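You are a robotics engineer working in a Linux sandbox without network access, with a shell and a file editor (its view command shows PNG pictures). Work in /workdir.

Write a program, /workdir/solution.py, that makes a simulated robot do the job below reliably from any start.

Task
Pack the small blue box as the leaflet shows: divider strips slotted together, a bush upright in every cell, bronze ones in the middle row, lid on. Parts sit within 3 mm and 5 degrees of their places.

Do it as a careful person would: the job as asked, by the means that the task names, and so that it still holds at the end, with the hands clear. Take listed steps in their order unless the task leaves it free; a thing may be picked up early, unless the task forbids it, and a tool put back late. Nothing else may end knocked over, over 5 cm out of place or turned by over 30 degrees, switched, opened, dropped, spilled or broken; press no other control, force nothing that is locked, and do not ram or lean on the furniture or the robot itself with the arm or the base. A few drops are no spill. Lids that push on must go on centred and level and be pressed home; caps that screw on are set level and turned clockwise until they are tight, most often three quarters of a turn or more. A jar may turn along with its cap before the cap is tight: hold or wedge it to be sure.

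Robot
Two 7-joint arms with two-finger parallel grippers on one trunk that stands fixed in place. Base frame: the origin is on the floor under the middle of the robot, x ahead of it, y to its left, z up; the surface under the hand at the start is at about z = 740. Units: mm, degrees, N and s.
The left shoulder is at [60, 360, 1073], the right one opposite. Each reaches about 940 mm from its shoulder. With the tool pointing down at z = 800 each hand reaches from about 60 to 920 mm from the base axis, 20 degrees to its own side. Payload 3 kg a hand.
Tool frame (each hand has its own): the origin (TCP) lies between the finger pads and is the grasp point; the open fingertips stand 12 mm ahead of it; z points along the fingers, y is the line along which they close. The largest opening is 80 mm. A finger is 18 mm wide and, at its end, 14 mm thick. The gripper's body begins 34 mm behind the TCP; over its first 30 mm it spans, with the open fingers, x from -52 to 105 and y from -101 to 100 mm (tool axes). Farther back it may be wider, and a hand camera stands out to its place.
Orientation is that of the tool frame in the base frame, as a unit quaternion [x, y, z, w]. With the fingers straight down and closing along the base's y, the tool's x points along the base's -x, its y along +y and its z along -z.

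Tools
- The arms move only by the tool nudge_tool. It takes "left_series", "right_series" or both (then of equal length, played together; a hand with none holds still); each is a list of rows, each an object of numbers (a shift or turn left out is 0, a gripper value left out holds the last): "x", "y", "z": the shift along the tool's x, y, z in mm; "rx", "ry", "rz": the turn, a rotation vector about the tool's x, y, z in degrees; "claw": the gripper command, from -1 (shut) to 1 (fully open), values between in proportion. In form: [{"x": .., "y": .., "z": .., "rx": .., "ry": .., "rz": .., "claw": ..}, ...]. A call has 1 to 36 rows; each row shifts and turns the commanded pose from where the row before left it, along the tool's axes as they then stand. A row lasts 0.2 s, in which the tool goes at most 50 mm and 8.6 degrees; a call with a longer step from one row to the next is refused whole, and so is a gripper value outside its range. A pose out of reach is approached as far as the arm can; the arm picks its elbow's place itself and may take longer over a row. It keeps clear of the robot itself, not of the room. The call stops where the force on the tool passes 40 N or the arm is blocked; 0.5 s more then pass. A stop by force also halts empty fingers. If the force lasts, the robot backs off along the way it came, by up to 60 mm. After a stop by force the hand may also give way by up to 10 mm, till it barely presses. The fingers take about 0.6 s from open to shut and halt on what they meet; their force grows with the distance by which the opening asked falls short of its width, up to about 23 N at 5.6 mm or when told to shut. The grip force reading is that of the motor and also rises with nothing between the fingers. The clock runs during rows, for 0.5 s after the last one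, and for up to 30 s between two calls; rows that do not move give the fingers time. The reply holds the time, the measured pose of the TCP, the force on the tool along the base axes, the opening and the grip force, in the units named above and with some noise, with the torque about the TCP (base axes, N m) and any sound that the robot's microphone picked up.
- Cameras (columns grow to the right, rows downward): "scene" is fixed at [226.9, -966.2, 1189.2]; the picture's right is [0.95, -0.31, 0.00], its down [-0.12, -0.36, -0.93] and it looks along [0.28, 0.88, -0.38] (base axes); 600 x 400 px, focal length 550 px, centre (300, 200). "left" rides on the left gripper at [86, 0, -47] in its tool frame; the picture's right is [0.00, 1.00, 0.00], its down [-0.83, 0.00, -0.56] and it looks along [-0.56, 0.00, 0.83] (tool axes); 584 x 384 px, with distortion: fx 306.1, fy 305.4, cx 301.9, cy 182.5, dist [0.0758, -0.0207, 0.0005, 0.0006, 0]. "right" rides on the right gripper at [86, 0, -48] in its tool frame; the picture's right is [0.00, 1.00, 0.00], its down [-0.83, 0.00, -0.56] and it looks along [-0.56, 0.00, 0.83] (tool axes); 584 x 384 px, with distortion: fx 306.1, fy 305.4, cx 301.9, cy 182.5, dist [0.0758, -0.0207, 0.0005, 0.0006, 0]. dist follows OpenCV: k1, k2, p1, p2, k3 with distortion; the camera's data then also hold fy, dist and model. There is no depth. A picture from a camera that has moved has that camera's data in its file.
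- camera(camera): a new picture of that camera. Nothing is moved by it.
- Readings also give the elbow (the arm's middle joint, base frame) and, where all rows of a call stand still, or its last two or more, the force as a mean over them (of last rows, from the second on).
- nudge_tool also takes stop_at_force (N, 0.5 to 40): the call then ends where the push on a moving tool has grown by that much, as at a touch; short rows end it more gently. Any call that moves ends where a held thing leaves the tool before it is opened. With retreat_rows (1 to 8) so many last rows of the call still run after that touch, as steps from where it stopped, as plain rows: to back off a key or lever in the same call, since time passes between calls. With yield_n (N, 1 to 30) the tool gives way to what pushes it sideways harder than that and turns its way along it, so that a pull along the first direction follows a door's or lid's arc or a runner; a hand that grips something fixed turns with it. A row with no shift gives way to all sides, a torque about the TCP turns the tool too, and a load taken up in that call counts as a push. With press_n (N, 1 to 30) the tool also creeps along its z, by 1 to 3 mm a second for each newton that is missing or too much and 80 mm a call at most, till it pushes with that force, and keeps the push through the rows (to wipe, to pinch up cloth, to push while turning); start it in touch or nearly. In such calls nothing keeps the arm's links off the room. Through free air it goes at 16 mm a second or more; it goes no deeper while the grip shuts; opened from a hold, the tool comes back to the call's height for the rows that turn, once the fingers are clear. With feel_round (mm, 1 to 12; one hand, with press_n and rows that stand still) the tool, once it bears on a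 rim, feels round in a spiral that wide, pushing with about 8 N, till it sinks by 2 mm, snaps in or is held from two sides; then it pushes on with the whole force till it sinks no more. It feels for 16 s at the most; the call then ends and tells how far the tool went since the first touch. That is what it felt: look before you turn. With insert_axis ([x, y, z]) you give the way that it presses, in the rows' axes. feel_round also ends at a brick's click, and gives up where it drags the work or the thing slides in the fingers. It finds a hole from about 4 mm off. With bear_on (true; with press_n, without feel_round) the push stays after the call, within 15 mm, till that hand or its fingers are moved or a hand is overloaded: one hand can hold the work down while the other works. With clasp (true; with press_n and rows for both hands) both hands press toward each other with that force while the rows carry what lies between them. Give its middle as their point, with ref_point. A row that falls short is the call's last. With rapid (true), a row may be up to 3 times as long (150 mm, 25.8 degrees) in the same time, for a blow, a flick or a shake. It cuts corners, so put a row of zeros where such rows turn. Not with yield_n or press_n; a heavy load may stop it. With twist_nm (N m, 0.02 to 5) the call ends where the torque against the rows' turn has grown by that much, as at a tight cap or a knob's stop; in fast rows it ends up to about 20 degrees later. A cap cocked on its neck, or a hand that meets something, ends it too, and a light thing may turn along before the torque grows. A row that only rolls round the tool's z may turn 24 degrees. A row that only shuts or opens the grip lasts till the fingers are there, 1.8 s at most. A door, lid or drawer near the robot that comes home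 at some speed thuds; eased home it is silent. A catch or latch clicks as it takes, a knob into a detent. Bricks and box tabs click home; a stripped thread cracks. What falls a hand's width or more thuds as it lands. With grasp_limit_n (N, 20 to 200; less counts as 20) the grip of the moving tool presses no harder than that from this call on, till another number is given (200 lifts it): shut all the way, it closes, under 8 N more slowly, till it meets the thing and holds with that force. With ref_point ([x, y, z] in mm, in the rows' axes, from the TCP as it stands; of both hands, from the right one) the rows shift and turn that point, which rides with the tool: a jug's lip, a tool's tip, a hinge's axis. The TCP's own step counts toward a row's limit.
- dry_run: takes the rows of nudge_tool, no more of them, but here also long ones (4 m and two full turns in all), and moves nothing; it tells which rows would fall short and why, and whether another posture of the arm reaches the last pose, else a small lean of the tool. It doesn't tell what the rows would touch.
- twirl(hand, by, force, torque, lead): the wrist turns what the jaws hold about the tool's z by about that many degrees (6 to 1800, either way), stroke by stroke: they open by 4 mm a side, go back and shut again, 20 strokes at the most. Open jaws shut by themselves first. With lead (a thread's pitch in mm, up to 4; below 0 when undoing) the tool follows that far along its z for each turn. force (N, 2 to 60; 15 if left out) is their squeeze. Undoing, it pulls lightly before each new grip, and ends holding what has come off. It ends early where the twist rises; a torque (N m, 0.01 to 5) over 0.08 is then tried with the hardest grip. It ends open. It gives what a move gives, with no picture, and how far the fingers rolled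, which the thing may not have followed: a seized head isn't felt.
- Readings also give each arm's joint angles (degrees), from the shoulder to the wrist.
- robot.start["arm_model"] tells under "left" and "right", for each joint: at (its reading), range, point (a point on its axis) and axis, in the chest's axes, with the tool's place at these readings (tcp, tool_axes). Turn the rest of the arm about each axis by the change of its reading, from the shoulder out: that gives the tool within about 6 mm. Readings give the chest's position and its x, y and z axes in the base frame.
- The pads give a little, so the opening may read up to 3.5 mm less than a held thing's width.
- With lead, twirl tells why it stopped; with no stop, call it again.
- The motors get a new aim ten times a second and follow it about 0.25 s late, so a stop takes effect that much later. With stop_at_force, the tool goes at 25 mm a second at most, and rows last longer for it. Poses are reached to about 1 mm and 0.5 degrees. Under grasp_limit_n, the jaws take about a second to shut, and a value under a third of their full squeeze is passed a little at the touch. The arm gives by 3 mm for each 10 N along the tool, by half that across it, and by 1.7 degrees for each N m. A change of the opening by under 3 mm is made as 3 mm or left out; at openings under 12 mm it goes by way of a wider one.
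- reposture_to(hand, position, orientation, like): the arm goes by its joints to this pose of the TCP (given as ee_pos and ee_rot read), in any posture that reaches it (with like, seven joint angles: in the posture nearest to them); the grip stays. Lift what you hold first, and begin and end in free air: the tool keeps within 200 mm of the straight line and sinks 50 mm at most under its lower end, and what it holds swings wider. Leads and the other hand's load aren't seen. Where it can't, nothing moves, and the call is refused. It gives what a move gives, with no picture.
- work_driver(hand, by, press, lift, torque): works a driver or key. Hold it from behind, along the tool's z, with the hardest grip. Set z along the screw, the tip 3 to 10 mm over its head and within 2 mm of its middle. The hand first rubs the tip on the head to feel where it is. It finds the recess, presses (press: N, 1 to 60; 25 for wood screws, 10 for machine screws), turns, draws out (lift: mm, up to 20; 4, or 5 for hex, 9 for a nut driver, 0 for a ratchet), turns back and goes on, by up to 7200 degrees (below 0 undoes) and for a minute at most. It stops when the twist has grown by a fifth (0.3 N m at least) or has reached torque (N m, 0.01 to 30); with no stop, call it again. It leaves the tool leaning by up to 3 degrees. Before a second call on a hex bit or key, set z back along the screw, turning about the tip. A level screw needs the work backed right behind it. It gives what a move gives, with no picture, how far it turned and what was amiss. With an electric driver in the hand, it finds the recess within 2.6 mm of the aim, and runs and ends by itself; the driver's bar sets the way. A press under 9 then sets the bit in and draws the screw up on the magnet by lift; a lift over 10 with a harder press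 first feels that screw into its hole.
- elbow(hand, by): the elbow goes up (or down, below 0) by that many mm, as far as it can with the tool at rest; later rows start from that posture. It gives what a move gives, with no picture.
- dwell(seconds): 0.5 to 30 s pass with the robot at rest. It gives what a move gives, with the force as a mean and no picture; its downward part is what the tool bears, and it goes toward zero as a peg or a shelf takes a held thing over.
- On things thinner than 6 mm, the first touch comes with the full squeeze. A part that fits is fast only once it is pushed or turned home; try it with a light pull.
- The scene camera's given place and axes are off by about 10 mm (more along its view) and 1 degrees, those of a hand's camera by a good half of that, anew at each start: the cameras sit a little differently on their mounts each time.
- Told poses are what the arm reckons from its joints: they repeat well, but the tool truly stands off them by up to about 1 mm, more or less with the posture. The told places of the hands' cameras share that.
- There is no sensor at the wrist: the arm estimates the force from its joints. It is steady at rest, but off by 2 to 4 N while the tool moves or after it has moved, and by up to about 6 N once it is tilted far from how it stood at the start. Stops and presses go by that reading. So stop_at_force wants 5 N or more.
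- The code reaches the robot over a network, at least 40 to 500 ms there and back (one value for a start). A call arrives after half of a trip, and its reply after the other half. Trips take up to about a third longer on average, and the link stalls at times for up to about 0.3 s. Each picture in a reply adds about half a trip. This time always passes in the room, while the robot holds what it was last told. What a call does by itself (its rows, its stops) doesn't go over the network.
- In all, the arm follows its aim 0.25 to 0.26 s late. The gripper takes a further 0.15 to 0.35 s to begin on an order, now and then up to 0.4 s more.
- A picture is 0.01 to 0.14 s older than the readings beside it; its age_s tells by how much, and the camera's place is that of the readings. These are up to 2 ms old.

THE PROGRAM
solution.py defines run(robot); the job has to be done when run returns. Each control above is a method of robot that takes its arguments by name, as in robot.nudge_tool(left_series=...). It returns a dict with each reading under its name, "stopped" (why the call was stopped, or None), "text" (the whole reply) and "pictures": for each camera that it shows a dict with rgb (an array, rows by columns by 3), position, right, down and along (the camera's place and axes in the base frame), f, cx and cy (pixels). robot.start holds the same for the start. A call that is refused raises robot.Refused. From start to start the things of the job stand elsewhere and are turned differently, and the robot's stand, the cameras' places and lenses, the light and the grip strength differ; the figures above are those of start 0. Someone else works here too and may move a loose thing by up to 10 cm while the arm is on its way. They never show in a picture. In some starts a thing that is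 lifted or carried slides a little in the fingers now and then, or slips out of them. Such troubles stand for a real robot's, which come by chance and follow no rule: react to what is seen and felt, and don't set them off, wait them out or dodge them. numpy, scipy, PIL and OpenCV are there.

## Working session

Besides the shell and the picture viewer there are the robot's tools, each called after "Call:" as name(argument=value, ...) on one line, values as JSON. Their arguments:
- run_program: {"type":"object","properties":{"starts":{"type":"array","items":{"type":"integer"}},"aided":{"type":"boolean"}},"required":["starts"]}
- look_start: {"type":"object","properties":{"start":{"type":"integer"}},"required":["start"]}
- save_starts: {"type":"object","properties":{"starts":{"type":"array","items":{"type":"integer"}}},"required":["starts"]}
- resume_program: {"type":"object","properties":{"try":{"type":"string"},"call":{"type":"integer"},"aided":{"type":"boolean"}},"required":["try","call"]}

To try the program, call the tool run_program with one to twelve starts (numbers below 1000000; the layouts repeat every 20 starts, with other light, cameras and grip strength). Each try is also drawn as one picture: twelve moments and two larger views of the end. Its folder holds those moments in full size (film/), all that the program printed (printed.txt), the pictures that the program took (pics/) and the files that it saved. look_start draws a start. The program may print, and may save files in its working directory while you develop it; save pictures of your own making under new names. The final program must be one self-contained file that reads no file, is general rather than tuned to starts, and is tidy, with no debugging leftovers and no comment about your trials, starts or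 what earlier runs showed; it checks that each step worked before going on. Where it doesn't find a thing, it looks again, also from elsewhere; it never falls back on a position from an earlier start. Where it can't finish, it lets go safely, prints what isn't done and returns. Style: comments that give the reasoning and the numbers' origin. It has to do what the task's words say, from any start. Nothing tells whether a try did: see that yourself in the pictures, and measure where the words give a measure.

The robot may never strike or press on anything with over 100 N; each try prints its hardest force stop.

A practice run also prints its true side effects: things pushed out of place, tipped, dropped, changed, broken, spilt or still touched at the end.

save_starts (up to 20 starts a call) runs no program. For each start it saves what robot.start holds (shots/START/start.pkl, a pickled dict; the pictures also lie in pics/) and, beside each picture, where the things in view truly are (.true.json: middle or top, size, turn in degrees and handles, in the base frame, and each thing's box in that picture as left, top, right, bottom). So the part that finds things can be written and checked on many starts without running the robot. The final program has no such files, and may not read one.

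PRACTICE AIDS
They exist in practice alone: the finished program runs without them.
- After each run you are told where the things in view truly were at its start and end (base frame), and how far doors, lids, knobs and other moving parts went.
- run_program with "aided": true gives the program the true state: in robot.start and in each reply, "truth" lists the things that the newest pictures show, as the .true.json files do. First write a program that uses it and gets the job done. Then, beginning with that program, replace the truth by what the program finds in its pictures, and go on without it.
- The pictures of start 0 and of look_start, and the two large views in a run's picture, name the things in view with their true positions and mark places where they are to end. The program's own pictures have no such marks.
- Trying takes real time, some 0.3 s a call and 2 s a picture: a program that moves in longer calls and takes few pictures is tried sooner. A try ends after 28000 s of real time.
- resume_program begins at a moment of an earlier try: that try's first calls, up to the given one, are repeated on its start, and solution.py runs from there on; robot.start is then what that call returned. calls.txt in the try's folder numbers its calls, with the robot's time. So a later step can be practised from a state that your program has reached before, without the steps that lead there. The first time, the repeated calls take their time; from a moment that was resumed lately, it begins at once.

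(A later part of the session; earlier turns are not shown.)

```bash
cd /workdir; cat dev/stray.py dev/lost.py; cat dev/tail.py dev/vw.py dev/rebuild.py
```

```text
# ---------------------------------------------------------------------------- fallen bushes

class Stray:
    """A fallen bush: its centre, its axis (level or upward) and how surely it was seen."""

    def __init__(self, centre, axis, quality=0.0):
        self.centre, self.axis, self.quality = centre, axis if axis[2] >= 0 else -axis, quality

    @property
    def tilt(self):
        return np.degrees(np.arccos(min(self.axis[2], 1.0)))


def tube_edges():
    """What shows of a bush whose z leans toward the eye and whose x points to it."""
    half = BUSH_HEIGHT / 2 - 0.5
    far = Edges.circle(BUSH_OUT, -half, 1, 24)
    front = far.points[:, 0] > 0
    return Edges.join(
        [Edges.circle(radius, half, 1, 20) for radius in (BUSH_OUT, BUSH_IN)]
        + [Edges(far.points[front], far.along[front], far.outward[front])]
        + [Edges.line([0, y, 3 - half], [0, y, half - 3], [0, y, 0], 4.0)
           for y in (-BUSH_OUT, BUSH_OUT)])


TUBE_EDGES = tube_edges()

# The attitudes that are tried: lying on the bench, and any way at all on top of the box.
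LEVEL_AXES = np.array([heading(a) for a in range(0, 180, 12)])
ALL_AXES = np.vstack([LEVEL_AXES] + [
    [turn("z", a) @ turn("y", tilt) @ UP for a in np.arange(count) * 360 / count]
    for tilt, count in ((0, 1), (15, 6), (35, 14), (52, 19), (70, 23))])


def tube_frames(centre, axes, eye):
    """For each axis, the frame in which TUBE_EDGES are the edges seen from the eye."""
    axes = axes * np.where(axes @ (eye - centre) < 0, -1, 1)[:, None]
    across = np.cross(axes, eye - centre)
    across /= np.linalg.norm(across, axis=1)[:, None] + 1e-9
    return np.stack([np.cross(across, axes), across, axes], -1)


def edge_maps(view):
    """For each of 8 directions, how clearly an edge runs that way near each pixel (0 to 1).

    What the picture doesn't show gets 0.25, as much as a guess would.
    """
    image = cv2.GaussianBlur(np.log(view.rgb + 15), (0, 0), 0.8)
    du, dv = (cv2.Sobel(image, -1, *order) / 8 for order in ((1, 0), (0, 1)))
    doubled = ((du + 1j * dv) ** 2).mean(-1)      # so that opposite slopes add up
    strength, clear = np.minimum(np.sqrt(np.abs(doubled)) / 0.04, 1), view.clear()
    maps = []
    for k in range(8):
        along = np.maximum(-np.cos(np.angle(doubled) - k * np.pi / 4), 0) ** 2
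        spread = cv2.GaussianBlur(cv2.dilate(strength * along, np.ones((3, 3))), (0, 0), 1.2)
        maps.append(np.pad(np.where(clear, spread, 0.25), 1, constant_values=0.25))
    return np.array(maps, np.float32)


def tube_scores(maps, centres, axes):
    """For neighbouring centres (rows) and for axes (columns), how well a bush's edges show."""
    middle = centres.mean(0)
    total = np.zeros((len(centres), len(axes)))
    for view, layers in maps.items():
        frames = tube_frames(middle, axes, view.camera.p).transpose(0, 2, 1)
        points = view.project(middle + TUBE_EDGES.points @ frames)
        run = view.project(middle + (TUBE_EDGES.points + TUBE_EDGES.along) @ frames) - points
        layer = np.round(np.arctan2(run[..., 1], run[..., 0]) * 8 / np.pi).astype(int) % 8
        # Nearby, the bush looks the same but for its size.
        size = view.camera.local(middle)[2] / view.camera.local(centres)[:, 2, None, None]
        shape, places = points - view.project(middle), view.project(centres) + 1.5
        u, v = ((places[:, i, None, None] + size * shape[..., i]).astype(np.int32)
                .clip(0, layers.shape[2 - i] - 1) for i in (0, 1))
        total += layers[layer, v, u].mean(-1)
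    return total / max(len(maps), 2)      # one picture alone proves little


def roughness(views, centre, axis):
    """How much the colour changes along the upper side of a supposed bush, for each 2 mm.

    A real one is smooth that way (under 0.05), unlike the strips and rims in the box (over 0.09).
    """
    side = np.array([[BUSH_OUT * heading(d) + z * UP for z in range(-16, 17, 2)]
                     for d in range(-60, 61, 10)])
    means = []
    for view in views:
        frame, eye = tube_frames(centre, axis[None], view.camera.p)[0], view.camera.p - centre
        points = centre + side @ frame.T
        upper = points[:, 1:, 2] > centre[2] - 5
        if eye @ frame[:, 0] > 0.5 * np.linalg.norm(eye) and upper.mean() > 0.3:
            colours = np.log(view.sample(view.rgb, view.project(points), 0.0) + 15)
            means.append(np.abs(np.diff(colours, axis=1)).max(-1).clip(0, 0.3)[upper].mean())
    return np.median(means) if means else 0.0


def fit_stray(maps, centre, axis):
    """Refine a guess. The quality adds the fit's share to the edges' score, so it is up to 2."""
    shifts = np.stack(np.meshgrid(*[np.arange(-2, 3)] * 3), -1).reshape(-1, 3)
    leans = rotvec([[x, y, 0] for x in range(-8, 9, 4) for y in range(-8, 9, 4)]) @ UP
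    for step in (2.0, 1.5, 1.0):
        first = tube_frames(centre, axis[None], centre + [0.6, 0.8, 0.3])[0]
        scores = tube_scores(maps, centre + step * shifts, leans @ first.T)
        row, column = np.unravel_index(scores.argmax(), scores.shape)
        centre, axis = centre + step * shifts[row], first @ leans[column]
    first = tube_frames(centre, axis[None], centre + [0.6, 0.8, 0.3])[0]

    def moved(x):
        return centre + x[:3], (first @ rotvec([x[3], x[4], 0]) @ UP)[None]

    def place(x, view):
        return Pose(moved(x)[0], tube_frames(*moved(x), view.camera.p)[0])

    fit = Fit(list(maps), place, lambda eye: TUBE_EDGES, any_border, [0] * 5, [3, 3, 3, 8, 8],
              (3, 2), snug=1.2)
    middle, axes = moved(fit.x)
    quality = fit.share + tube_scores(maps, middle[None], axes)[0, 0]
    return Stray(middle, axes[0], quality * (roughness(maps, middle, axes[0]) < 0.06))


def overlap(points, centres, axes):
    """For centres (rows) and axes (columns), how deep the points reach into such a bush."""
    offsets = (points - centres[:, None]).astype(np.float32)
    along = offsets @ axes.T.astype(np.float32)
    radial = np.sqrt(np.maximum((offsets ** 2).sum(-1, keepdims=True) - along ** 2, 0))
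    return np.minimum(BUSH_OUT - radial, BUSH_HEIGHT / 2 - np.abs(along)).max(1)


def find_strays(views, places, heights, axes, supports=None):
    """Likely fallen bushes within 10 mm of the places, the surest first.

    Every attitude is scored on a 3 mm raster and the best are refined. Where supports are
    given, a bush has to rest on some of these points without cutting through any.
    """
    if not places:
        return []
    all_maps = {view: edge_maps(view) for view in views}
    clear = {view: view.clear() for view in views}
    steps, guesses = np.arange(-9.0, 10, 3), []
    for place in places:
        centres = np.array([[place[0] + x, place[1] + y, z]
                            for x in steps for y in steps for z in heights])
        maps = {view: all_maps[view] for view in views
                if view.sees(centres.mean(0)[None], clear[view])[0]}
        scores = tube_scores(maps, centres, axes)
        if supports is not None:
            near = np.argsort(np.linalg.norm(supports[:, :2] - place[:2], axis=1))[:150]
            scores *= np.abs(overlap(supports[near], centres, axes)) < 3.5
        row, column = np.unravel_index(scores.argmax(), scores.shape)
        guesses.append((scores.max(), maps, centres[row], axes[column]))
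    guesses.sort(key=lambda guess: -guess[0])
    strays = [fit_stray(*guess[1:]) for guess in guesses[:16] if guess[0] > 0.3]
    return sorted(strays, key=lambda stray: -stray.quality)


def box_supports(divided, filled):
    """Points on the top edges of the walls, and of the strips and bushes that are in."""
    x, y = (BOX[:2] - WALL) / 2
    corners = [[x, y, BOX[2]], [-x, y, BOX[2]], [-x, -y, BOX[2]], [x, -y, BOX[2]]]
    parts = [Edges.line(corners[i - 1], corners[i], UP, 5.0).points for i in range(4)]
    parts += [place(strip_top(kind)) for (kind, place), done in zip(STRIP_PLACES, divided) if done]
    return np.vstack(parts + [place(Edges.circle(BUSH_OUT - 2, 0, 1, 18).points)
                              for (_, place), done in zip(BUSH_PLACES, filled) if done])


# ---------------------------------------------------------------------------- fallen strips

def face_edges(kind):
    """A strip's long edges, its ends and its slots' sides, in its middle plane."""
    half, height = STRIP_LENGTH[kind] / 2, STRIP_HEIGHT
    slots, foot = ((-1, 0, 1), 0) if kind == "long" else ((-0.5, 0.5), -height)
    lines = [[([3 - half, 0, z], [half - 3, 0, z], 7.0) for z in (0, -height)],
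             [([x, 0, -4], [x, 0, 4 - height], 4.0) for x in (-half, half)],
             [([x * PITCH + s, 0, 0.8 * foot - 3], [x * PITCH + s, 0, 0.2 * foot - 13], 2.5)
              for x in slots for s in (-1.5, 1.5)]]
    return [Edges.join([Edges.line(a, b, UP, step) for a, b, step in part]) for part in lines]


def edge_scores(maps, points, along):
    """How clearly the pictures show an edge through each point that runs that way."""
    total = 0
    for view, layers in maps.items():
        pixels = view.project(points)
        run = view.project(points + along) - pixels
        layer = np.round(np.arctan2(run[..., 1], run[..., 0]) * 8 / np.pi).astype(int) % 8
        u, v = ((pixels[..., i] + 1.5).astype(int).clip(0, layers.shape[2 - i] - 1) for i in (0, 1))
        total = total + layers[layer, v, u]
    return total / max(len(maps), 2)


def face_scores(maps, kind, origins, axes):
    """For many poses, how well a strip's edges show. Long edges alone are too common."""
    sides, ends, slots = (
        edge_scores(maps, origins[:, None] + part.points @ axes.transpose(0, 2, 1),
                    part.along @ axes.transpose(0, 2, 1)).mean(1) for part in face_edges(kind))
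    return (sides ** 2 * ends * slots) ** 0.25


def straight_edges(maps, place):
    """The ends of the straight edges in space that lie low over the bench near a place.

    A line in one picture and a line in another fix an edge; the other pictures test it.
    """
    rays = {}
    for view in maps:
        red, green, blue = np.log(view.rgb + 15).transpose(2, 0, 1)
        lines = np.vstack([
            cv2.createLineSegmentDetector().detect(image.clip(0, 255).astype(np.uint8))[0]
            for image in (130 * (green - 3.6), 128 + 110 * (red - blue))]).reshape(-1, 2, 2)
        rays[view] = view.rays(lines[np.linalg.norm(lines[:, 0] - lines[:, 1], axis=1) > 22])
    found = [np.zeros((0, 2, 3))]
    for a, b in permutations(maps, 2):
        normals = np.cross(rays[b][:, 0], rays[b][:, 1])
        depth = (normals @ (b.camera.p - a.camera.p)) / (rays[a] @ normals.T + 1e-9)
        ends = (a.camera.p + depth[..., None] * rays[a][:, :, None]).transpose(0, 2, 1, 3)
        run, middle = ends[:, :, 1] - ends[:, :, 0], ends.mean(2) - b.camera.p
        length = np.linalg.norm(run, axis=-1)
        shown = (np.cross(rays[b][:, 0], middle) * np.cross(middle, rays[b][:, 1])).sum(-1) > 0
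        found.append(ends[shown & (length > 25) & (length < 180) & (np.abs(run[..., 2]) < 0.7 * length)
                          & (np.abs(ends[..., 2] - TABLE - 42) < 45).all(-1)
                          & (distances(ends.mean(2), place) < 190)])
    ends = np.vstack(found)
    run = ends[:, 1:] - ends[:, :1]
    scores = edge_scores(maps, ends[:, :1] + np.linspace(0, 1, 12)[:, None] * run,
                         run / np.linalg.norm(run, axis=-1, keepdims=True)).mean(1)
    ends = ends[np.argsort(-scores * np.linalg.norm(run[:, 0], axis=1) ** 0.3)][:(scores > 0.3).sum()]
    while len(ends):
        (a, b), way = ends[0], (ends[0, 1] - ends[0, 0]) / np.linalg.norm(ends[0, 1] - ends[0, 0])
        yield a, b
        aside = np.linalg.norm(np.cross(ends - a, way), axis=-1).max(1)
        ends = ends[(aside > 2.5) | (np.linalg.norm(ends.mean(1) - (a + b) / 2, axis=1) > 60)]


def strip_on_edge(maps, kind, a, b):
    """The best score and pose of a strip that has the piece from a to b in a long edge."""
    length = np.linalg.norm(b - a)
    way, slack = (b - a) / length, max(STRIP_LENGTH[kind] - length, 0) / 2 + 5
    widths = rotvec(np.arange(0, 360, 5)[:, None] * way) @ np.cross(way, UP)
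    widths /= np.linalg.norm(widths, axis=1)[:, None]
    other = np.linspace(a, b, 10) + STRIP_HEIGHT * widths[:, None]
    scores = edge_scores(maps, other, way).mean(1) * (other[..., 2].min(1) > TABLE - 3)
    scores *= scores >= maximum_filter(scores, 5, mode="wrap")
    origins, axes = [], []
    for width in widths[np.argsort(-scores)[:3]]:
        for top, up in ((0, -width), (STRIP_HEIGHT, width)):
            for slide in np.arange(-slack, slack, 2.5):
                origins.append((a + b) / 2 + slide * way + top * width)
            axes += [np.array([way, np.cross(up, way), up]).T] * (len(origins) - len(axes))
    scores = face_scores(maps, kind, np.array(origins), np.array(axes))
    return scores.max(), Pose(origins[scores.argmax()], axes[scores.argmax()])


def plainness(views, kind, pose):
    """The share of a supposed strip's face that has a strip's colour and one shade."""
    half, shares = STRIP_LENGTH[kind] / 2 - 5, []
    rows = (-21, -27) if kind == "long" else (-5, -11)      # clear of the slots
    points = pose([[x, 0, z] for x in np.linspace(-half, half, 25) for z in rows])
    for view in views:
        eye, seen = pose.local(view.camera.p), view.sees(points)
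        if abs(eye[1]) > 0.25 * np.linalg.norm(eye) and seen.mean() > 0.5:
            colours = view.sample(view.rgb, view.project(points[seen]))
            light, tint = np.log(brightness(colours) + 0.05), warmth(colours)
            shares.append(np.mean((np.abs(light - np.median(light)) < 0.2)
                                  & (np.abs(tint - (0.06 if kind == "long" else 0.32)) < 0.16)))
    return np.mean(sorted(shares)[-2:]) if shares else 0.5


def same_place(strip, other, along=40.0):
    """Whether two poses of standing strips are the same, but for what is hard to see from above:
    their height and a shift along them."""
    x, y, z = other.local(strip([[-40, 0, -STRIP_HEIGHT / 2], [40, 0, -STRIP_HEIGHT / 2]])).T
    return (abs(x.mean()) < along and np.abs(y).max() < 6 and abs(strip.R[2, 2]) > 0.9
            and np.abs(z + STRIP_HEIGHT / 2).max() < 11)


def lying(centre, along):
    """The pose of a strip that lies on its face and runs that way."""
    across = np.cross(along, UP) / np.linalg.norm(along[:2])
    return Pose(centre + STRIP_HEIGHT / 2 * across,
                np.array([along, np.cross(across, along), across]).T)


def find_strip(views, kind, place, others, bench):
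    """Quality (up to 2) and pose of the likeliest strip near a place, however it lies.

    A face on edge mirrors the bench and isn't plain, so a standing strip is told by its top.
    """
    def new(pose):
        return bench.margin(pose.p) > 0 and not any(same_place(pose, other) for other in others)

    maps = {view: edge_maps(view) for view in views}
    guesses = [strip_on_edge(maps, kind, a, b) for a, b in islice(straight_edges(maps, place), 250)]
    guesses = [(score * (0.5 + max(plainness(views, kind, pose), 0.6 * pose.R[2, 2])), pose)
               for score, pose in guesses if new(pose)]
    size, found = np.array([STRIP_LENGTH[kind], STRIP_THICK, STRIP_HEIGHT]), []
    for _, guess in sorted(guesses, key=lambda guess: -guess[0])[:12]:
        fit = Fit(views, lambda x, _: guess.nudged(x),
                  lambda eye: block_outline(size, eye, -STRIP_HEIGHT, step=3.0), any_border,
                  [0] * 6, [3, 3, 3, 8, 3, 3], (5, 3, 2), least=3, snug=1.2)
        pose = guess.nudged(fit.x)
        if new(pose):
            score = face_scores(maps, kind, pose.p[None], pose.R[None])[0]
            top = top_share(views, kind, pose) if pose.R[2, 2] > 0.8 else 0
            found.append(((score + fit.share) * max(plainness(views, kind, pose) ** 0.5, top), pose))
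    return max(found, key=lambda strip: strip[0], default=(0.0, None))


# ==== DEV TAIL
import pickle as _pk, sys as _sys, traceback as _tb, time as _time
np.set_printoptions(precision=1, suppress=True, linewidth=200)
_LOG = open("log.txt", "w"); _V = []; _T = [0.0]; _LIMIT = [1800]; _T0 = _time.time()
def _log(*a): print("%6.1f" % _T[0], *a, file=_LOG); _LOG.flush()
def _who():
    f = _sys._getframe(2); o = []
    while f and len(o) < 3:
        if f.f_code.co_name not in ("w", "go", "move", "<listcomp>", "<genexpr>"): o.append(f.f_code.co_name)
        f = f.f_back
    return "<".join(o)
def _ps(p):
    if isinstance(p, Pose): return "P%s r%s" % (p.p, Rotation.from_matrix(p.R).as_euler("ZYX", degrees=True))
    return str(p)[:200]
class _Over(BaseException): pass
class _Rob:
    def __init__(s, r): s.r = r; s.start = r.start; s.Refused = r.Refused; s.truth = None
    def camera(s, **k):
        r = s.r.camera(**k); s.pic = r["pictures"][k["camera"]]; s.truth = r.get("truth"); return r
    def __getattr__(s, n):
        def f(**k):
            if _T[0] > _LIMIT[0] or _time.time() - _T0 > 1.7 * _LIMIT[0]: raise _Over('dev time limit')
            r = getattr(s.r, n)(**k); _T[0] = r.get("time_s", _T[0])
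            h = k.get("hand") or ("left" if "left_series" in k else "right")
            rows = k.get(h + "_series", [])
            if h + "_ee_pos" in r:
                _log(" ", h[0].upper(), _who(), len(rows), np.array(r[h + "_ee_pos"]), "w", r[h + "_gripper_width"], "F", np.array(r[h + "_ft_force"]), "q", np.round(r[h + "_joint angles"]).astype(int), "STOP" if r["stopped"] else "")
            for l in r["text"].split("\n"):
                if l.strip() and not l.startswith(("left_", "right_", "chest", "time_s", "truth")) and "joints allow" not in l and "stops so far" not in l: _log("     >>", l[:300])
            return r
        return f
_look = Arm.look
def _look2(s):
    v = _look(s)
    pic = dict(s.robot.pic); pic["rgb"] = cv2.imencode(".png", pic["rgb"])[1]
    _V.append(dict(who=_who(), h=s.name, pic=pic, opening=s.opening, err=(s.camera_error.p, s.camera_error.R), mount=(s.mount.p, s.mount.R), offset=s.offset, table=s.table, balance=s.balance, truth=s.robot.truth, t=_T[0]))
    _log("LOOK", len(_V) - 1, s.name, _who()); return v
Arm.look = _look2
_fit = Fit.__init__; _F = []
def _fit2(s, *a, **k): _fit(s, *a, **k); _F.append(s)
Fit.__init__ = _fit2
def _wrapfn(n):
    f = globals()[n]
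    def w(*a, **k):
        del _F[:]; r = f(*a, **k)
        _log("   ", n, _ps(r), *(["x", _F[-1].x, "share %.2f n %d" % (_F[-1].share, _F[-1].count)] if _F else [])); return r
    globals()[n] = w
for _n in ("fit_box", "calibrate", "fit_strip", "held_strip", "held_bush", "held_lid", "fit_lid", "centre_rack", "spot_box", "spot_rack"):
    if _n in globals(): _wrapfn(_n)
_stock = Job.take_stock
def _stock2(s, *a, **k):
    r = _stock(s, *a, **k)
    _log("STOCK", [(b.kind[0], *np.round(b.middle).astype(int).tolist(), round(b.tint, 2)) for b in s.bushes], [k for k, p in s.strips], _ps(s.lid), "cells", "".join(b.kind[0] if b else "-" for b in s.cells), s.divided); return r
Job.take_stock = _stock2
_near = Job.strays_near
def _near2(s, views, places):
    r = _near(s, views, places)
    _log("STRAYS", len(places), [(round(float(k.quality), 2), *np.round(k.centre).astype(int).tolist(), round(k.tilt)) for k in r[:4]]); return r
Job.strays_near = _near2
_insp = Job.inspect
def _insp2(s, *a):
    r = _insp(s, *a)
    _log("CELLS", " ".join("%s%.1f" % (b.kind[0], apart(b.middle, p.p)) if b else "-" for b, (_, p) in zip(s.cells, BUSH_PLACES))); return r
Job.inspect = _insp2
_chk = Job.check_lid
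def _chk2(s):
    _chk(s); _log("LID", s.closed, _ps((s.box * LID_PLACE).inverse() * s.lid))
Job.check_lid = _chk2
_fs = find_strip
def find_strip(views, kind, place, others, bench):
    r = _fs(views, kind, place, others, bench)
    _log("FIND", kind, [("%.2f" % q, _ps(p.nudged([0, 0, -16, 0, 0, 0]))) for q, p in [r] if p], "truth", sorted({(*t["centre"], t["yaw"], t["tilt"]) for d in _V[-4:] for t in ((d["truth"]["things"] if isinstance(d["truth"], dict) else d["truth"]) or []) if kind in t["name"] and (t["tilt"] > 1 or t["centre"][2] not in (760, 762))})); return r
def _exc(s, *a): Exception.__init__(s, *a); _log("!!!", type(s).__name__, *a)
Setback.__init__ = _exc
_adv0 = Job.advance
def _adv1(s):
    try: _adv0(s)
    except Setback: raise
    except Exception: _log("!!! Trace", _tb.format_exc()); raise
Job.advance = _adv1
_run = run
def run(robot):
    t = _time.time()
    try: _run(_Rob(robot))
    except BaseException: _log(_tb.format_exc()); print(_tb.format_exc()[-500:])
    _pk.dump(_V, open("views.pkl", "wb")); print("t", _T[0], "real", round(_time.time() - t), "looks", len(_V))
import sys,pickle,json,time,os
sys.path.insert(0,'dev')
exec(open('dev/p1.py').read()+open('dev/p2.py').read()+open('dev/stray.py').read()+open('dev/lost.py').read()+open('dev/p3.py').read())
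from mont import mont
np.set_printoptions(precision=2,suppress=True,linewidth=170)
class FA: pass
def views(run):
    o=[]
    for d in pickle.load(open(f'runs/{run}/views.pkl','rb')):
        a=FA(); a.name=d['h']; a.opening=d['opening']; a.camera_error=Pose(*d['err']); a.mount=Pose(*d['mount']); a.table=d['table']; a.offset=d.get('offset',np.zeros(3)); a.balance=d['balance']
        p=dict(d['pic']); p['rgb']=cv2.imdecode(p['rgb'],1); v=View(p,a); v.who=d['who']; v.t=d['t']; v.i=len(o)
        t=d['truth']; v.truth=(t['things'] if isinstance(t,dict) else t) or []; o.append(v)
    # sweep and calibration pictures get the arm's first finished calibration
    for h in('left','right'):
        later=[v for v in o if v.arm.name==h and not v.who.startswith(('sweep','calibrate','circle<measure_box<survey','circle<measure_box<inspect'))]
        for v in o:
            if later and v.arm.name==h and v.i<later[0].i:
                w=later[0].arm; v.arm.camera_error,v.arm.table,v.arm.balance,v.arm.mount,v.arm.offset=w.camera_error,w.table,w.balance,w.mount,w.offset
    return o
def bgr(v): 
    im=v.raw[:,:,::-1].copy(); cv2.putText(im,'%d %s'%(v.i,v.who[:30]),(5,15),0,.5,(0,255,255)); return im
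def dots(im,v,P,c=(0,0,255)):
    for q in v.project(P).reshape(-1,2):
        if np.abs(q).max()<2000: cv2.circle(im,(int(round(q[0])),int(round(q[1]))),1,c,-1)
    return im
if __name__=='__main__' and len(sys.argv)>1 and sys.argv[0].endswith('vw.py'):
    ims=[]
    for a in sys.argv[1:]:
        r,ii=a.split(':'); V=views(r.replace('_','_start')); ims+=[bgr(V[int(i)]) for i in ii.split(',')]
    mont(ims,cols=3 if len(ims)>4 or len(ims)==3 else 2,s=.8 if len(ims)>6 else 1)
def ortho(vs,z=TABLE,grid=BENCH):
    tot=np.zeros((*grid.shape,3)); n=np.zeros(grid.shape)
    for v in vs:
        im,seen=v.rectified(grid.points(z)); w=seen/(distances(grid.points(z),v.camera.p)+60)**4; tot+=im*w[...,None]; n+=w
    return np.ascontiguousarray((tot/np.maximum(n,1e-30)[...,None]).clip(0,255).astype(np.uint8)[::-1,::-1,::-1])
# offline: rebuild a Job's knowledge from a run's saved pictures
exec(open('dev/vw.py').read())
class FakeRobot:
    start=pickle.load(open('shots/0/start.pkl','rb'))
def job_at(V,i):
    """i: index of the first picture of a sweep"""
    job=Job(FakeRobot); sw=V[i:i+12]; assert all(v.who.startswith('sweep') for v in sw)
    job.bench=Bench(V[:12]); job.box=spot_box(V[:12],job.bench); job.take_stock(V[:12]); job.strips=[]
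    job.box=fit_box(V[i+12:i+16],spot_box(sw,job.bench)); job.divided=[True]*5
    job.cells=read_cells(V[i+12:i+16],job.box,job.cells); job.take_stock(sw); job.right.aim=tool_pose([580,-300,900],0)
    return job,sw,V[i+12:i+16]
```

```bash
cd /workdir; sed -n 1,520p dev/p3.py
```

```text
# ---------------------------------------------------------------------------- arms

# The gripper's body with its camera, in the tool frame (from the task). As pictures show, it is
# a cross: the wide part is 66 thick and the camera narrow. The wrist lies behind it.
HAND_BLOCKS = np.array([[[-52, -60, -300], [105, 60, -34]], [[-35, -101, -300], [35, 101, -34]]])
HAND = np.array([[x, side * y, z] for x, y in ((-52, 45), (-35, 101), (35, 101), (105, 45))
                 for side in (-1, 1) for z in (-34, -64)]
                + [[x, y, -270] for x in (-60, 60) for y in (-60, 60)])
CAMERA = np.array([85.8, 0.1, -47.3])     # its told place, averaged over a turn of the wrist
FINGERTIP = 12.0          # ahead of the TCP
CLEAR = TABLE + 105       # with the TCP this high, what it holds is 25 above the box


class Arm:
    """One arm, moved to absolute poses."""

    def __init__(self, robot, name):
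        self.robot, self.name = robot, name
        self.side = 1 if name == "left" else -1
        self.shoulder = np.array([60.0, self.side * 360.0, 1073.0])
        self.camera_error, self.calibrated = Pose(np.zeros(3), np.eye(3)), False
        self.balance, self.table = np.ones(3), TABLE
        self.read(robot.start)
        self.aim = self.pose      # rows count from the commanded pose, not from the measured one
        self.origin = None        # the pose and opening with which the held thing was taken
        self.mounts = []
        self.note_mount(View(robot.start["pictures"][name], self))

    def read(self, reply):
        self.pose = Pose(reply[self.name + "_ee_pos"],
                         Rotation.from_quat(reply[self.name + "_ee_rot"]).as_matrix())
        self.opening = reply[self.name + "_gripper_width"]
        self.joints = reply[self.name + "_joint angles"]

    def note_mount(self, view):
        """How the camera's told pose goes with the tool's; the median evens out the noise.

        The two are told in frames that lie about a millimetre apart. Taken as part of the
        mount, that offset would count double with the hand turned half round.
        """
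        self.mounts.append([*(view.told.p - self.pose(CAMERA)),
                            *as_rotvec(self.pose.R.T @ view.told.R)])
        median = np.median(self.mounts, 0)
        self.offset, self.mount = median[:3], Pose(CAMERA, rotvec(median[3:]))

    def look(self):
        view = View(self.robot.camera(camera=self.name)["pictures"][self.name], self)
        self.note_mount(view)
        return view

    def wrist(self, pose):
        """The last joint's turn from the middle of its range (164 degrees to either side)."""
        return wrap(tool_yaw(pose) - bearing(pose.p - self.shoulder) + 45 * self.side)

    def stretch(self, pose):
        """From the shoulder to the wrist, which by the arm model lies 207 behind the TCP and 88
        beside the tool's axis. The elbow lets it be 213 to 719."""
        axis = pose.R[:, 2]
        back = self.shoulder - (pose.p - 207 * axis)
        along = back @ axis
        return np.hypot(np.linalg.norm(back - along * axis) - 88, along)

    def slack(self, pose):
        """How far, in mm or degrees, a pose is from the limits of the arm's reach."""
        stretch = self.stretch(pose)
        return min(710 - stretch, stretch - 220, 152 - abs(self.wrist(pose)))

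    def path(self, start, goal, step):
        """Poses a row apart; the hand turns the way round that its last joint allows."""
        yaws = [bearing(p.p - self.shoulder) + self.wrist(p) - 45 * self.side
                for p in (start, goal)]
        if max(start.R[2, 2], goal.R[2, 2]) > -0.3:      # a level hand has no yaw to go by
            yaws = [0.0, 0.0]
        first, last = (turn("z", -yaw) @ p.R for yaw, p in zip(yaws, (start, goal)))
        tip, spin, shift = as_rotvec(first.T @ last), yaws[1] - yaws[0], goal.p - start.p
        count = int(max(np.linalg.norm(shift) / step, (abs(spin) + np.linalg.norm(tip)) / 8)) + 1
        poses = [Pose(start.p + t * shift, turn("z", yaws[0] + t * spin) @ first @ rotvec(t * tip))
                 for t in np.arange(1, count + 1) / count]
        # A leaning hand swings its wrist outward as it turns; the way bends inward by as much.
        return [pose.shifted(min(712 - self.stretch(pose), 0)
                             * heading(bearing(pose.p - self.shoulder))) for pose in poses]

    def move(self, *goals, opening=None, step=45.0, **options):
        """Go through the goals in straight lines. Returns False if the move was stopped."""
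        poses = [self.aim]
        for goal in goals:
            # A row of rest at each corner keeps the lagging arm from cutting it.
            poses += self.path(poses[-1], goal, step) + [goal]
        for first in range(0, len(poses) - 1, 36):
            part, rows = poses[first:first + 37], []
            for a, b in zip(part, part[1:]):
                shift = a.inverse() * b
                rows.append(dict(zip(("x", "y", "z", "rx", "ry", "rz"),
                                     map(float, [*shift.p, *as_rotvec(shift.R)]))))
                if opening is not None:
                    rows[-1]["claw"] = float(opening) / 40 - 1
            reply = self.robot.nudge_tool(**{self.name + "_series": rows}, **options)
            self.read(reply)
            error = part[-1].inverse() * self.pose
            turned = np.linalg.norm(as_rotvec(error.R)) < 2
            short = "out of reach" in reply["text"] and (np.linalg.norm(error.p) > 4 or not turned)
            if reply["stopped"] or short:
                self.aim = Pose(self.pose.p, part[-1].R if turned else self.pose.R)
                return False
            # The readings scatter by 0.5 mm; leaning on them a little stops any drift.
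            self.aim = part[-1].nudged([*0.4 * error.p, *0.3 * as_rotvec(error.R)])
        return True

    def go(self, *goals, opening=None, step=45.0):
        """A move through free air, which has to arrive, with its load if it has one."""
        for _ in range(2):
            arrived = self.move(*goals, opening=opening, step=step)
            if self.origin is not None and self.opening < 1:
                self.origin = None
                raise Setback(f"a part slipped out of the {self.name} hand")
            if not arrived:
                raise Setback(f"the {self.name} arm was stopped on its way")
            goals = goals[-1:]
            if np.linalg.norm(self.pose.p - goals[0].p) < 1.5:
                return
        if np.linalg.norm(self.pose.p - goals[0].p) > 4:
            raise Setback(f"the {self.name} arm fell short")

    def travel(self, goal, opening=None, via=None):
        """Up to a safe height (from via, if given), across, and down; gently with a load."""
        start = via or self.aim
        rise, sink = CLEAR - start.p[2], CLEAR - goal.p[2]
        corners = (via, rise > 3 and start.raised(rise), sink > 3 and goal.raised(sink), goal)
        self.go(*filter(None, corners), opening=opening, step=35.0 if self.origin else 45.0)

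    def lower(self, goal, force=8.0):
        """Down to the goal, feeling for a touch. Returns how far above it the hand stopped."""
        if self.move(goal, step=3.0, stop_at_force=force):
            return 0.0
        return max(self.pose.p[2] - goal.p[2], 0.0)

    def lift(self, by):
        self.go(self.aim.raised(by), step=15.0)

    def grip(self, opening):
        """Open or shut the fingers; a jolt as they meet a thing can stop them early."""
        row = {"claw": float(opening) / 40 - 1}
        for _ in range(3):
            reply = self.robot.nudge_tool(**{self.name + "_series": [row]})
            self.read(reply)
            if not reply["stopped"]:
                break
            self.aim = self.pose
        return self.opening

    def take(self, tool, above, opening, widths, name, early=2.5):
        """Come down by touch from that far above and shut on a thing of such a width."""
        self.go(tool.raised(above))
        if self.lower(tool) > early:
            raise Setback(f"a finger met something on its way to the {name}")
        if not widths[0] < self.grip(0) < widths[1]:
            self.grip(opening)
            raise Setback(f"the fingers missed the {name}")
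        self.origin = tool, opening

    def let_go(self, rise):
        opening, self.origin = self.origin[1], None
        self.grip(opening)
        self.lift(rise)

    def set_down(self, tool):
        """Stand the load on the bench or in the rack, by touch."""
        self.travel(tool.raised(35))
        self.lower(tool.raised(-1.5))
        self.let_go(50)

    def back_off(self):
        """After a setback: straight up, and whatever is still held goes back where it was."""
        self.move(self.aim.raised(max(CLEAR - self.aim.p[2], 0)), step=15.0)
        if self.origin is not None and self.opening > 1:
            self.set_down(self.origin[0])
        self.origin = None

    @property
    def flipped(self):
        """The shoulder can swing half round as the upper arm passes the vertical. The arm is
        then near the end of its first joint, and its calibration no longer holds."""
        return max(abs(self.joints[0]), abs(self.joints[2])) > 100

    def swing(self, pose):
        """Go by the joints, keeping them near the middle of their ranges and the elbow up."""
        try:
            self.read(self.robot.reposture_to(
                hand=self.name, position=pose.p.tolist(),
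                orientation=Rotation.from_matrix(pose.R).as_quat().tolist(),
                like=[13 * self.side, 15, 0, 110, 0, 55, 13 * self.side]))
            self.aim = self.pose
        except self.robot.Refused:
            self.move(pose)

    def park(self):
        rest = tool_pose([580, self.side * 480, 1000], 0)
        if self.aim.R[2, 2] < -0.3:
            self.move(self.aim.raised(max(CLEAR + 30 - self.aim.p[2], 0)), rest)
        # With the hand pointing down, the fifth joint reads 0 unless the elbow has swung aside.
        if self.flipped or abs(self.joints[4]) > 12 or apart(self.pose.p, rest.p) > 5:
            self.swing(rest)


# ---------------------------------------------------------------------------- grips

STRIP_DEPTH = 20.0        # the fingertips reach this far down a strip, 3 short of the rack
BUSH_DEPTH = 19.0         # and this far into a bore, which leaves room for a slide
BUSH_DROP = BUSH_DEPTH - 6.5    # a seated bush stands 8 above the strips, which stop the finger
PINCH = 14.4              # from a bush's axis to the middle between fingers that pinch its wall
NARROW = 14.0             # the opening with which a finger fits into a bore or between strips
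WIDE = STRIP_HEIGHT + 7   # and that which spans a lying strip
STRIP_WIDTHS = 1.2, 3.3   # openings that go with a strip, less the pads' give
WALL_WIDTHS = 4.0, 9.0    # and with a bush's wall, whose curve the flat inner pad bridges

# A bush topples at atan(18 / 20) = 42 degrees, so one that is set down leaning by 28 rights
# itself. The hand has to tip by the other 62, which is all that its body's corner allows.
MOST_PITCH = 62.0


def strip_grip(kind):
    """The tool in a strip's frame. A long one is taken off-centre, so that its end is in view."""
    return tool_pose([-15.0 * (kind == "long"), 0, FINGERTIP - STRIP_DEPTH], 0)


def bush_grip(side, pitch=0.0):
    """The tool in the frame of a bush's rim, pinching its wall on the +y or -y side."""
    return tool_pose([0, side * PINCH, FINGERTIP - BUSH_DEPTH], 0, pitch)


def lid_grip(yaw, pitch=0.0):
    return tool_pose([0, 0, HANDLE_TOP + FINGERTIP - 13.0], yaw, pitch)


def cell_tools(place, grip):
    """The tool poses with which a bush, held by that grip, fits into the cell at that place.

    The outer finger needs a corner where four cells meet: it passes between the neighbours.
    """
    return [place.spun(d - bearing(grip.p)) * grip for d in (45, 135, 225, 315)
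            if (np.abs(place.p + 31 * heading(d))[:2] < BOX[:2] / 2 - 20).all()]


def hand_clear(tool, obstacles, gap=6.0):
    local = tool.local(obstacles)
    return tool(HAND)[:, 2].min() > TABLE - 5 and not any(
        ((local > low - gap) & (local < high + gap)).all(1).any() for low, high in HAND_BLOCKS)


def finger_rise(tool, opening, obstacles, inner=0.0):
    """How far the tool has to be drawn back for its fingers to clear the obstacles.

    They are 18 wide and 14 thick, more toward their roots; they close as far as inner.
    """
    x, y, z = tool.local(obstacles).T
    under = (np.abs(x) < 12) & (np.abs(y) < opening / 2 + 17 + 0.7 * np.maximum(-8 - z, 0))
    return max(FINGERTIP + 1.5 - z[under & (np.abs(y) > inner)].min(initial=99), 0)


def along_strip(strip, x, end, sloping):
    """The tool over a place on a strip's middle line, looking toward one end."""
    way = end * strip.R[:, 0]
    return tool_pose(strip([x, 0, -STRIP_HEIGHT / 2]), bearing(way),
                     -np.degrees(np.arcsin(way[2])) * sloping)


def pinches(kind, strip, obstacles):
    """Tool poses and openings for taking a strip that stands or leans by its top edge."""
    lean = np.tan(np.arcsin(abs(strip.R[2, 1])))
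    half, opening = STRIP_LENGTH[kind] / 2 - 12, NARROW + 15 * lean
    for x in sorted(np.arange(-half, half, 8), key=abs):
        for end in (1, -1):
            # 15 deep leaves room for the 5 by which a standing strip's height may be misjudged.
            tool = along_strip(strip, x, end, True).shifted(strip.R[:, 2] * 9)
            tool = tool.nudged([0, 0, 8 - FINGERTIP, 0, 0, 0])
            if finger_rise(tool, opening, obstacles) < 5 and hand_clear(tool, obstacles, 2):
                yield tool, opening


def edge_grips(kind, strip, obstacles, places, spare=-3.0):
    """Tool poses for taking a strip that lies by its long edges, at one of the places (x, end).

    The fingertips aim 2 under its lower side, so that they go down to whatever it lies on. With
    them on the bench, the gripper's body is just level with the top of the box.
    """
    under = 3.5 + STRIP_HEIGHT / 2 * abs(strip.R[2, 2])
    for sloping in (True, False):
        for x, end in places:
            tool = along_strip(strip, x, end, sloping).nudged([0, 0, under - FINGERTIP, 0, 0, 0])
            if finger_rise(tool, WIDE + spare, obstacles) < 5 and hand_clear(tool.raised(4), obstacles, 0):
                yield tool


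def handing_places(kind):
    """Where the right hand holds a strip for the left: at one end, with the camera beyond it."""
    return [(end * (10 - STRIP_LENGTH[kind] / 2), end) for end in (1, -1)]


def stray_grips(stray, obstacles):
    """Ways to take a fallen bush: the tool's pose, the width gripped, how far the fingertips
    pass the bush's widest part, and the hand's pitch that stands it up (None if none does).

    It is taken across its diameter near one end. Where something stands beside it, it can be
    taken by the top of its two ends, which only serves to move it into the open.
    """
    azimuth, level = bearing(stray.axis), stray.tilt > 80
    ways = []
    for yaw in range(0, 360, 30) if stray.tilt < 12 else (azimuth, azimuth + 180):
        axis = -stray.axis if level and stray.axis @ heading(yaw) > 0 else stray.axis
        ways.append((yaw, stray.centre + 11 * axis, 2 * BUSH_OUT, axis))
    if level:
        ways += [(azimuth + d, stray.centre + 13 * UP, BUSH_HEIGHT, np.zeros(3)) for d in (-90, 90)]
    for pitch in (0, -15, 15, 30, 45):
        for yaw, point, width, axis in ways:
            tool = tool_pose(point, yaw, pitch).nudged([0, 0, 9 - FINGERTIP, 0, 0, 0])
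            rise = finger_rise(tool, width + 12, obstacles, inner=13)
            tool, bite = tool.nudged([0, 0, -rise, 0, 0, 0]), 9 - rise + 9 * axis[2]
            # Friction still holds a round side a little short of its widest part.
            if bite > (-4 if axis.any() else -1) and hand_clear(tool, obstacles):
                lean = np.degrees(np.arctan2(axis @ tool.R[:, 0], -axis @ tool.R[:, 2]))
                stands = axis.any() and -30 < lean < 96
                yield tool, width, bite, min(lean / 90, 1) * MOST_PITCH if stands else None


# ---------------------------------------------------------------------------- the job

MEETING = np.array([540.0, 0.0, 930.0])   # a strip's centre as it changes hands
PATIENCE = 10             # fresh starts without a part going in, before the job is given up


class Job:
    """What is known of the bench, and the steps that pack the box."""

    def __init__(self, robot):
        self.left, self.right = Arm(robot, "left"), Arm(robot, "right")
        self.active = self.left
        self.bench = self.box = self.rack = self.lid = None
        self.clutter = np.zeros((0, 3))      # where the bench isn't bare
        self.strips = []                     # kind and pose of each strip in the rack
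        self.last = self.left.pose.p         # where a hand was last rid of something
        self.bushes = []                     # upright on the bench
        self.strays, self.duds = [], []      # fallen bushes; places where a rescue has failed
        self.divided = [False] * len(STRIP_PLACES)
        self.cells = [None] * len(BUSH_PLACES)
        self.redone = set()                  # cells whose bush has been taken out once
        self.surveys = self.futile = 0       # in all, and since the last part went in
        self.surveyed = self.inspected = self.rack_doubted = self.full = self.closed = False

    # ------------------------------------------------------------------------ getting about

    def use(self, arm):
        """One hand works at a time; the other waits at its side."""
        if self.active is not arm:
            self.active.park()
        if arm.flipped:
            arm.park()
        self.active = arm
        return arm

    def slack(self, arm, pose):
        """Room to spare at a pose and above it: in the arm's reach and to the leaflet."""
        above = Pose(at(pose.p, max(CLEAR, pose.p[2])), pose.R)
        return min(arm.slack(pose), arm.slack(above), self.bench.leaflet_gap(pose(HAND)) - 5)

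    @staticmethod
    def merit(arm, pose, room):
        """Room counts up to 25 mm; beyond that, the less the wrist has to turn the better."""
        return min(room, 25) - abs(arm.wrist(pose) - arm.wrist(arm.aim)) / 30

    def best(self, arm, poses):
        """The best of the poses within reach, or None."""
        return max((pose for pose in poses if self.slack(arm, pose) > 0), default=None,
                   key=lambda pose: self.merit(arm, pose, self.slack(arm, pose)))

    def circle(self, arm, point, distance):
        """Pictures of a point from up to four sides and tilts, spread over the wrist's range."""
        ahead = bearing(point - arm.shoulder) - 45 * arm.side + 15 * (self.surveys % 3 - 1)
        views = []
        for swing, pitch in ((-110, 0), (-35, -12), (35, 20), (110, 0)):
            poses = [tool_pose(point, ahead + swing * share, pitch + more)
                     for share in (1, 0.7, 0.4) for more in (0, -10, -20)]
            # The point is to lie a little above the picture's middle, clear of the fingers.
            poses = [pose.shifted(-pose.R @ (CAMERA + distance * np.array([-0.48, 0, 0.877])))
                     for pose in poses]
            pose = next((pose for pose in poses if self.slack(arm, pose) > 0), None)
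            if pose is not None:
                self.use(arm).travel(pose, 80)
                views.append(arm.look())
        return views

    def obstacles(self, but=None):
        """Points on top of the things that are known to stand on the bench."""
        parts = [self.box(box_supports(self.divided, [all(self.divided)] * len(BUSH_PLACES)))]
        parts += [Edges.circle(BUSH_OUT, BUSH_HEIGHT, 1, 24).points + at(bush.middle, TABLE)
                  for bush in self.bushes if bush is not but]
        parts += [pose(strip_top(kind, 10)) for kind, pose in self.strips]
        for thing, (x, y, z) in ((self.rack, RACK), (self.lid, [*LID, HANDLE_TOP - HANDLE[2]]),
                                 (self.lid, [*HANDLE[:2], HANDLE_TOP])):
            if thing is not None:
                parts.append(thing([[u, v, z] for u in np.linspace(-x / 2, x / 2, int(x / 7) + 2)
                                    for v in np.linspace(-y / 2, y / 2, int(y / 7) + 2)]))
        return np.vstack(parts)

    # ------------------------------------------------------------------------ finding things

    def sweep(self):
        """Twelve overlapping pictures of the bench from 300 above it, each time from new places."""
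        shift = 25 * (self.surveys > 1) * heading(137 * self.surveys)
        rows, views = ((430, 25), (570, 25), (700, 15)), []
        for arm, columns in ((self.left, (90, 330)), (self.right, (-130, -400))):
            for y, way in zip(columns, (1, -1)):
                for x, pitch in rows[::way]:
                    self.use(arm).travel(tool_pose(shift + [x, y, 1030], 0, pitch), 80)
                    views.append(arm.look())
            balance(arm, views[-6:])
        return views

    def survey(self):
        """Find everything afresh: the box and what is in it, the parts, and what has fallen."""
        self.surveys, self.futile = self.surveys + 1, self.futile + 1
        views = self.sweep()
        self.bench = self.bench or Bench(views)
        box = spot_box(views, self.bench)
        if box is not None:
            # The box is the same turned half round; its frame has to stay as it was.
            self.box = box.spun(180) if self.box and box.R[0] @ self.box.R[0] < 0 else box
        elif self.box is None:
            raise Setback("the box wasn't found")
        near = [] if self.full else self.inspect(views)
        if not self.left.calibrated:
            self.measure_box(self.left, views)
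        self.take_stock(views)
        if not self.full and len(self.bushes) < self.cells.count(None):
            self.seek_strays(views, near)
        self.surveyed = True

    def measure_box(self, arm, sweep=()):
        """Look at the box from all round; an arm's first such look calibrates its camera."""
        views = self.circle(arm, at(self.box.p, TABLE + 30), 200)
        if len(views) < 2:
            raise Setback("the box is too far away to be looked at")
        if arm.calibrated:
            box = fit_box(views, self.box)
        else:
            box = calibrate(arm, views + [view for view in sweep if view.arm is arm], self.box)
        if box is None:
            raise Setback("the pictures of the box don't agree")
        self.box, arm.calibrated = box, True
        return views

    def inspect(self, sweep=()):
        """Read from pictures which strips and bushes are in the box."""
        views = self.measure_box(self.right, sweep)
        if not any(self.cells):      # bushes hide the strips
            self.divided = [top_share(views, kind, self.box * place) > 0.45
                            for kind, place in STRIP_PLACES]
        if all(self.divided):
            self.cells = read_cells(views, self.box, self.cells)
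        self.inspected = True
        return views

    def see_box(self, views, load=None):
        """Follow the box's small shifts in pictures taken close above it."""
        box = fit_box(views, self.box, load)
        if box is None or apart(box.p, self.box.p) > 5:
            self.active.lift(70)
            box = fit_box([self.active.look()], self.box, load)
        if box is None or apart(box.p, self.box.p) > 8:
            raise Setback("the box isn't where it was")
        self.box = box

    def in_open(self, point):
        """Whether a bush could stand here: before the leaflet, not in the box or on the rack."""
        point = at(point, TABLE)
        return (self.bench.leaflet_gap(point) > 0 and all(
            (np.abs(thing.local(point))[:2] > size[:2] / 2 + 8).any()
            for thing, size in ((self.box, BOX), (self.rack, RACK))))

    def sight_bushes(self, view, low, high):
        found = spot_bushes(view, low, high, view.arm.table + BUSH_HEIGHT)
        return [bush for bush in found if self.in_open(bush.middle)]

    def take_stock(self, views):
        """Find the rack, the lid and the upright bushes in a sweep's pictures."""
        if self.rack is None or not all(self.divided):
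            # Its place is only given up for one at which more strips are seen to stand.
            racks = [rack for rack in (self.rack, spot_rack(views, self.bench)) if rack]
            self.rack = max(racks, key=lambda rack: len(strips_in_rack(views, rack)))
            self.strips = strips_in_rack(views, self.rack)
        self.lid = spot_lid(views, self.bench)
        self.bushes = merge_bushes([
            bush for view in views for bush in
            self.sight_bushes(view, view.camera.p[:2] - [170, 260], view.camera.p[:2] + [270, 260])])
        bare, _ = BENCH.share(views, TABLE + BUSH_OUT, is_bench)
        covered = (gaussian_filter(bare, 3) < 0.7) & (self.bench.margin(BENCH.xy) > 10)
        covered |= BENCH.xy[..., 0] > self.bench.back
        self.clutter = BENCH.points(TABLE + BUSH_HEIGHT)[::4, ::4][covered[::4, ::4]]
        self.strays = []

    def strays_near(self, views, places):
        """Fallen bushes near the places, on the bench or on top of the box."""
        over = [p for p in places if (np.abs(self.box.local(p))[:2] < BOX[:2] / 2).all()]
        # A bush wedged in a cell has its centre 42 above the bench, one on another's rim 64.
        strays = find_strays(views, over, self.box.p[2] + np.arange(40, 66, 4), ALL_AXES,
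                             self.box(box_supports(self.divided, self.cells)))
        beside = [p for p in places if self.in_open(p)
                  and all(apart(p, bush.middle) > BUSH_OUT + 8 for bush in self.bushes)]
        strays += find_strays(views, beside, [TABLE + BUSH_OUT], LEVEL_AXES)
        for stray in strays:
            stray.quality -= 0.08 * sum(apart(dud, stray.centre) < 20 for dud in self.duds)
        # Real ones score 1.35 to 1.85; chance likenesses seldom pass 1.3.
        return sorted((s for s in strays if s.quality > 1.27), key=lambda s: -s.quality)

    def seek_strays(self, sweep, near):
        """A bush is missing: search what isn't bare bench, and the top of the box."""
        cells = np.unique(np.round(self.clutter / 20) * 20, axis=0)
        strays = self.strays_near(sweep, [
            p for p in cells if self.bench.margin(p) > 5 and self.in_open(p)])
```

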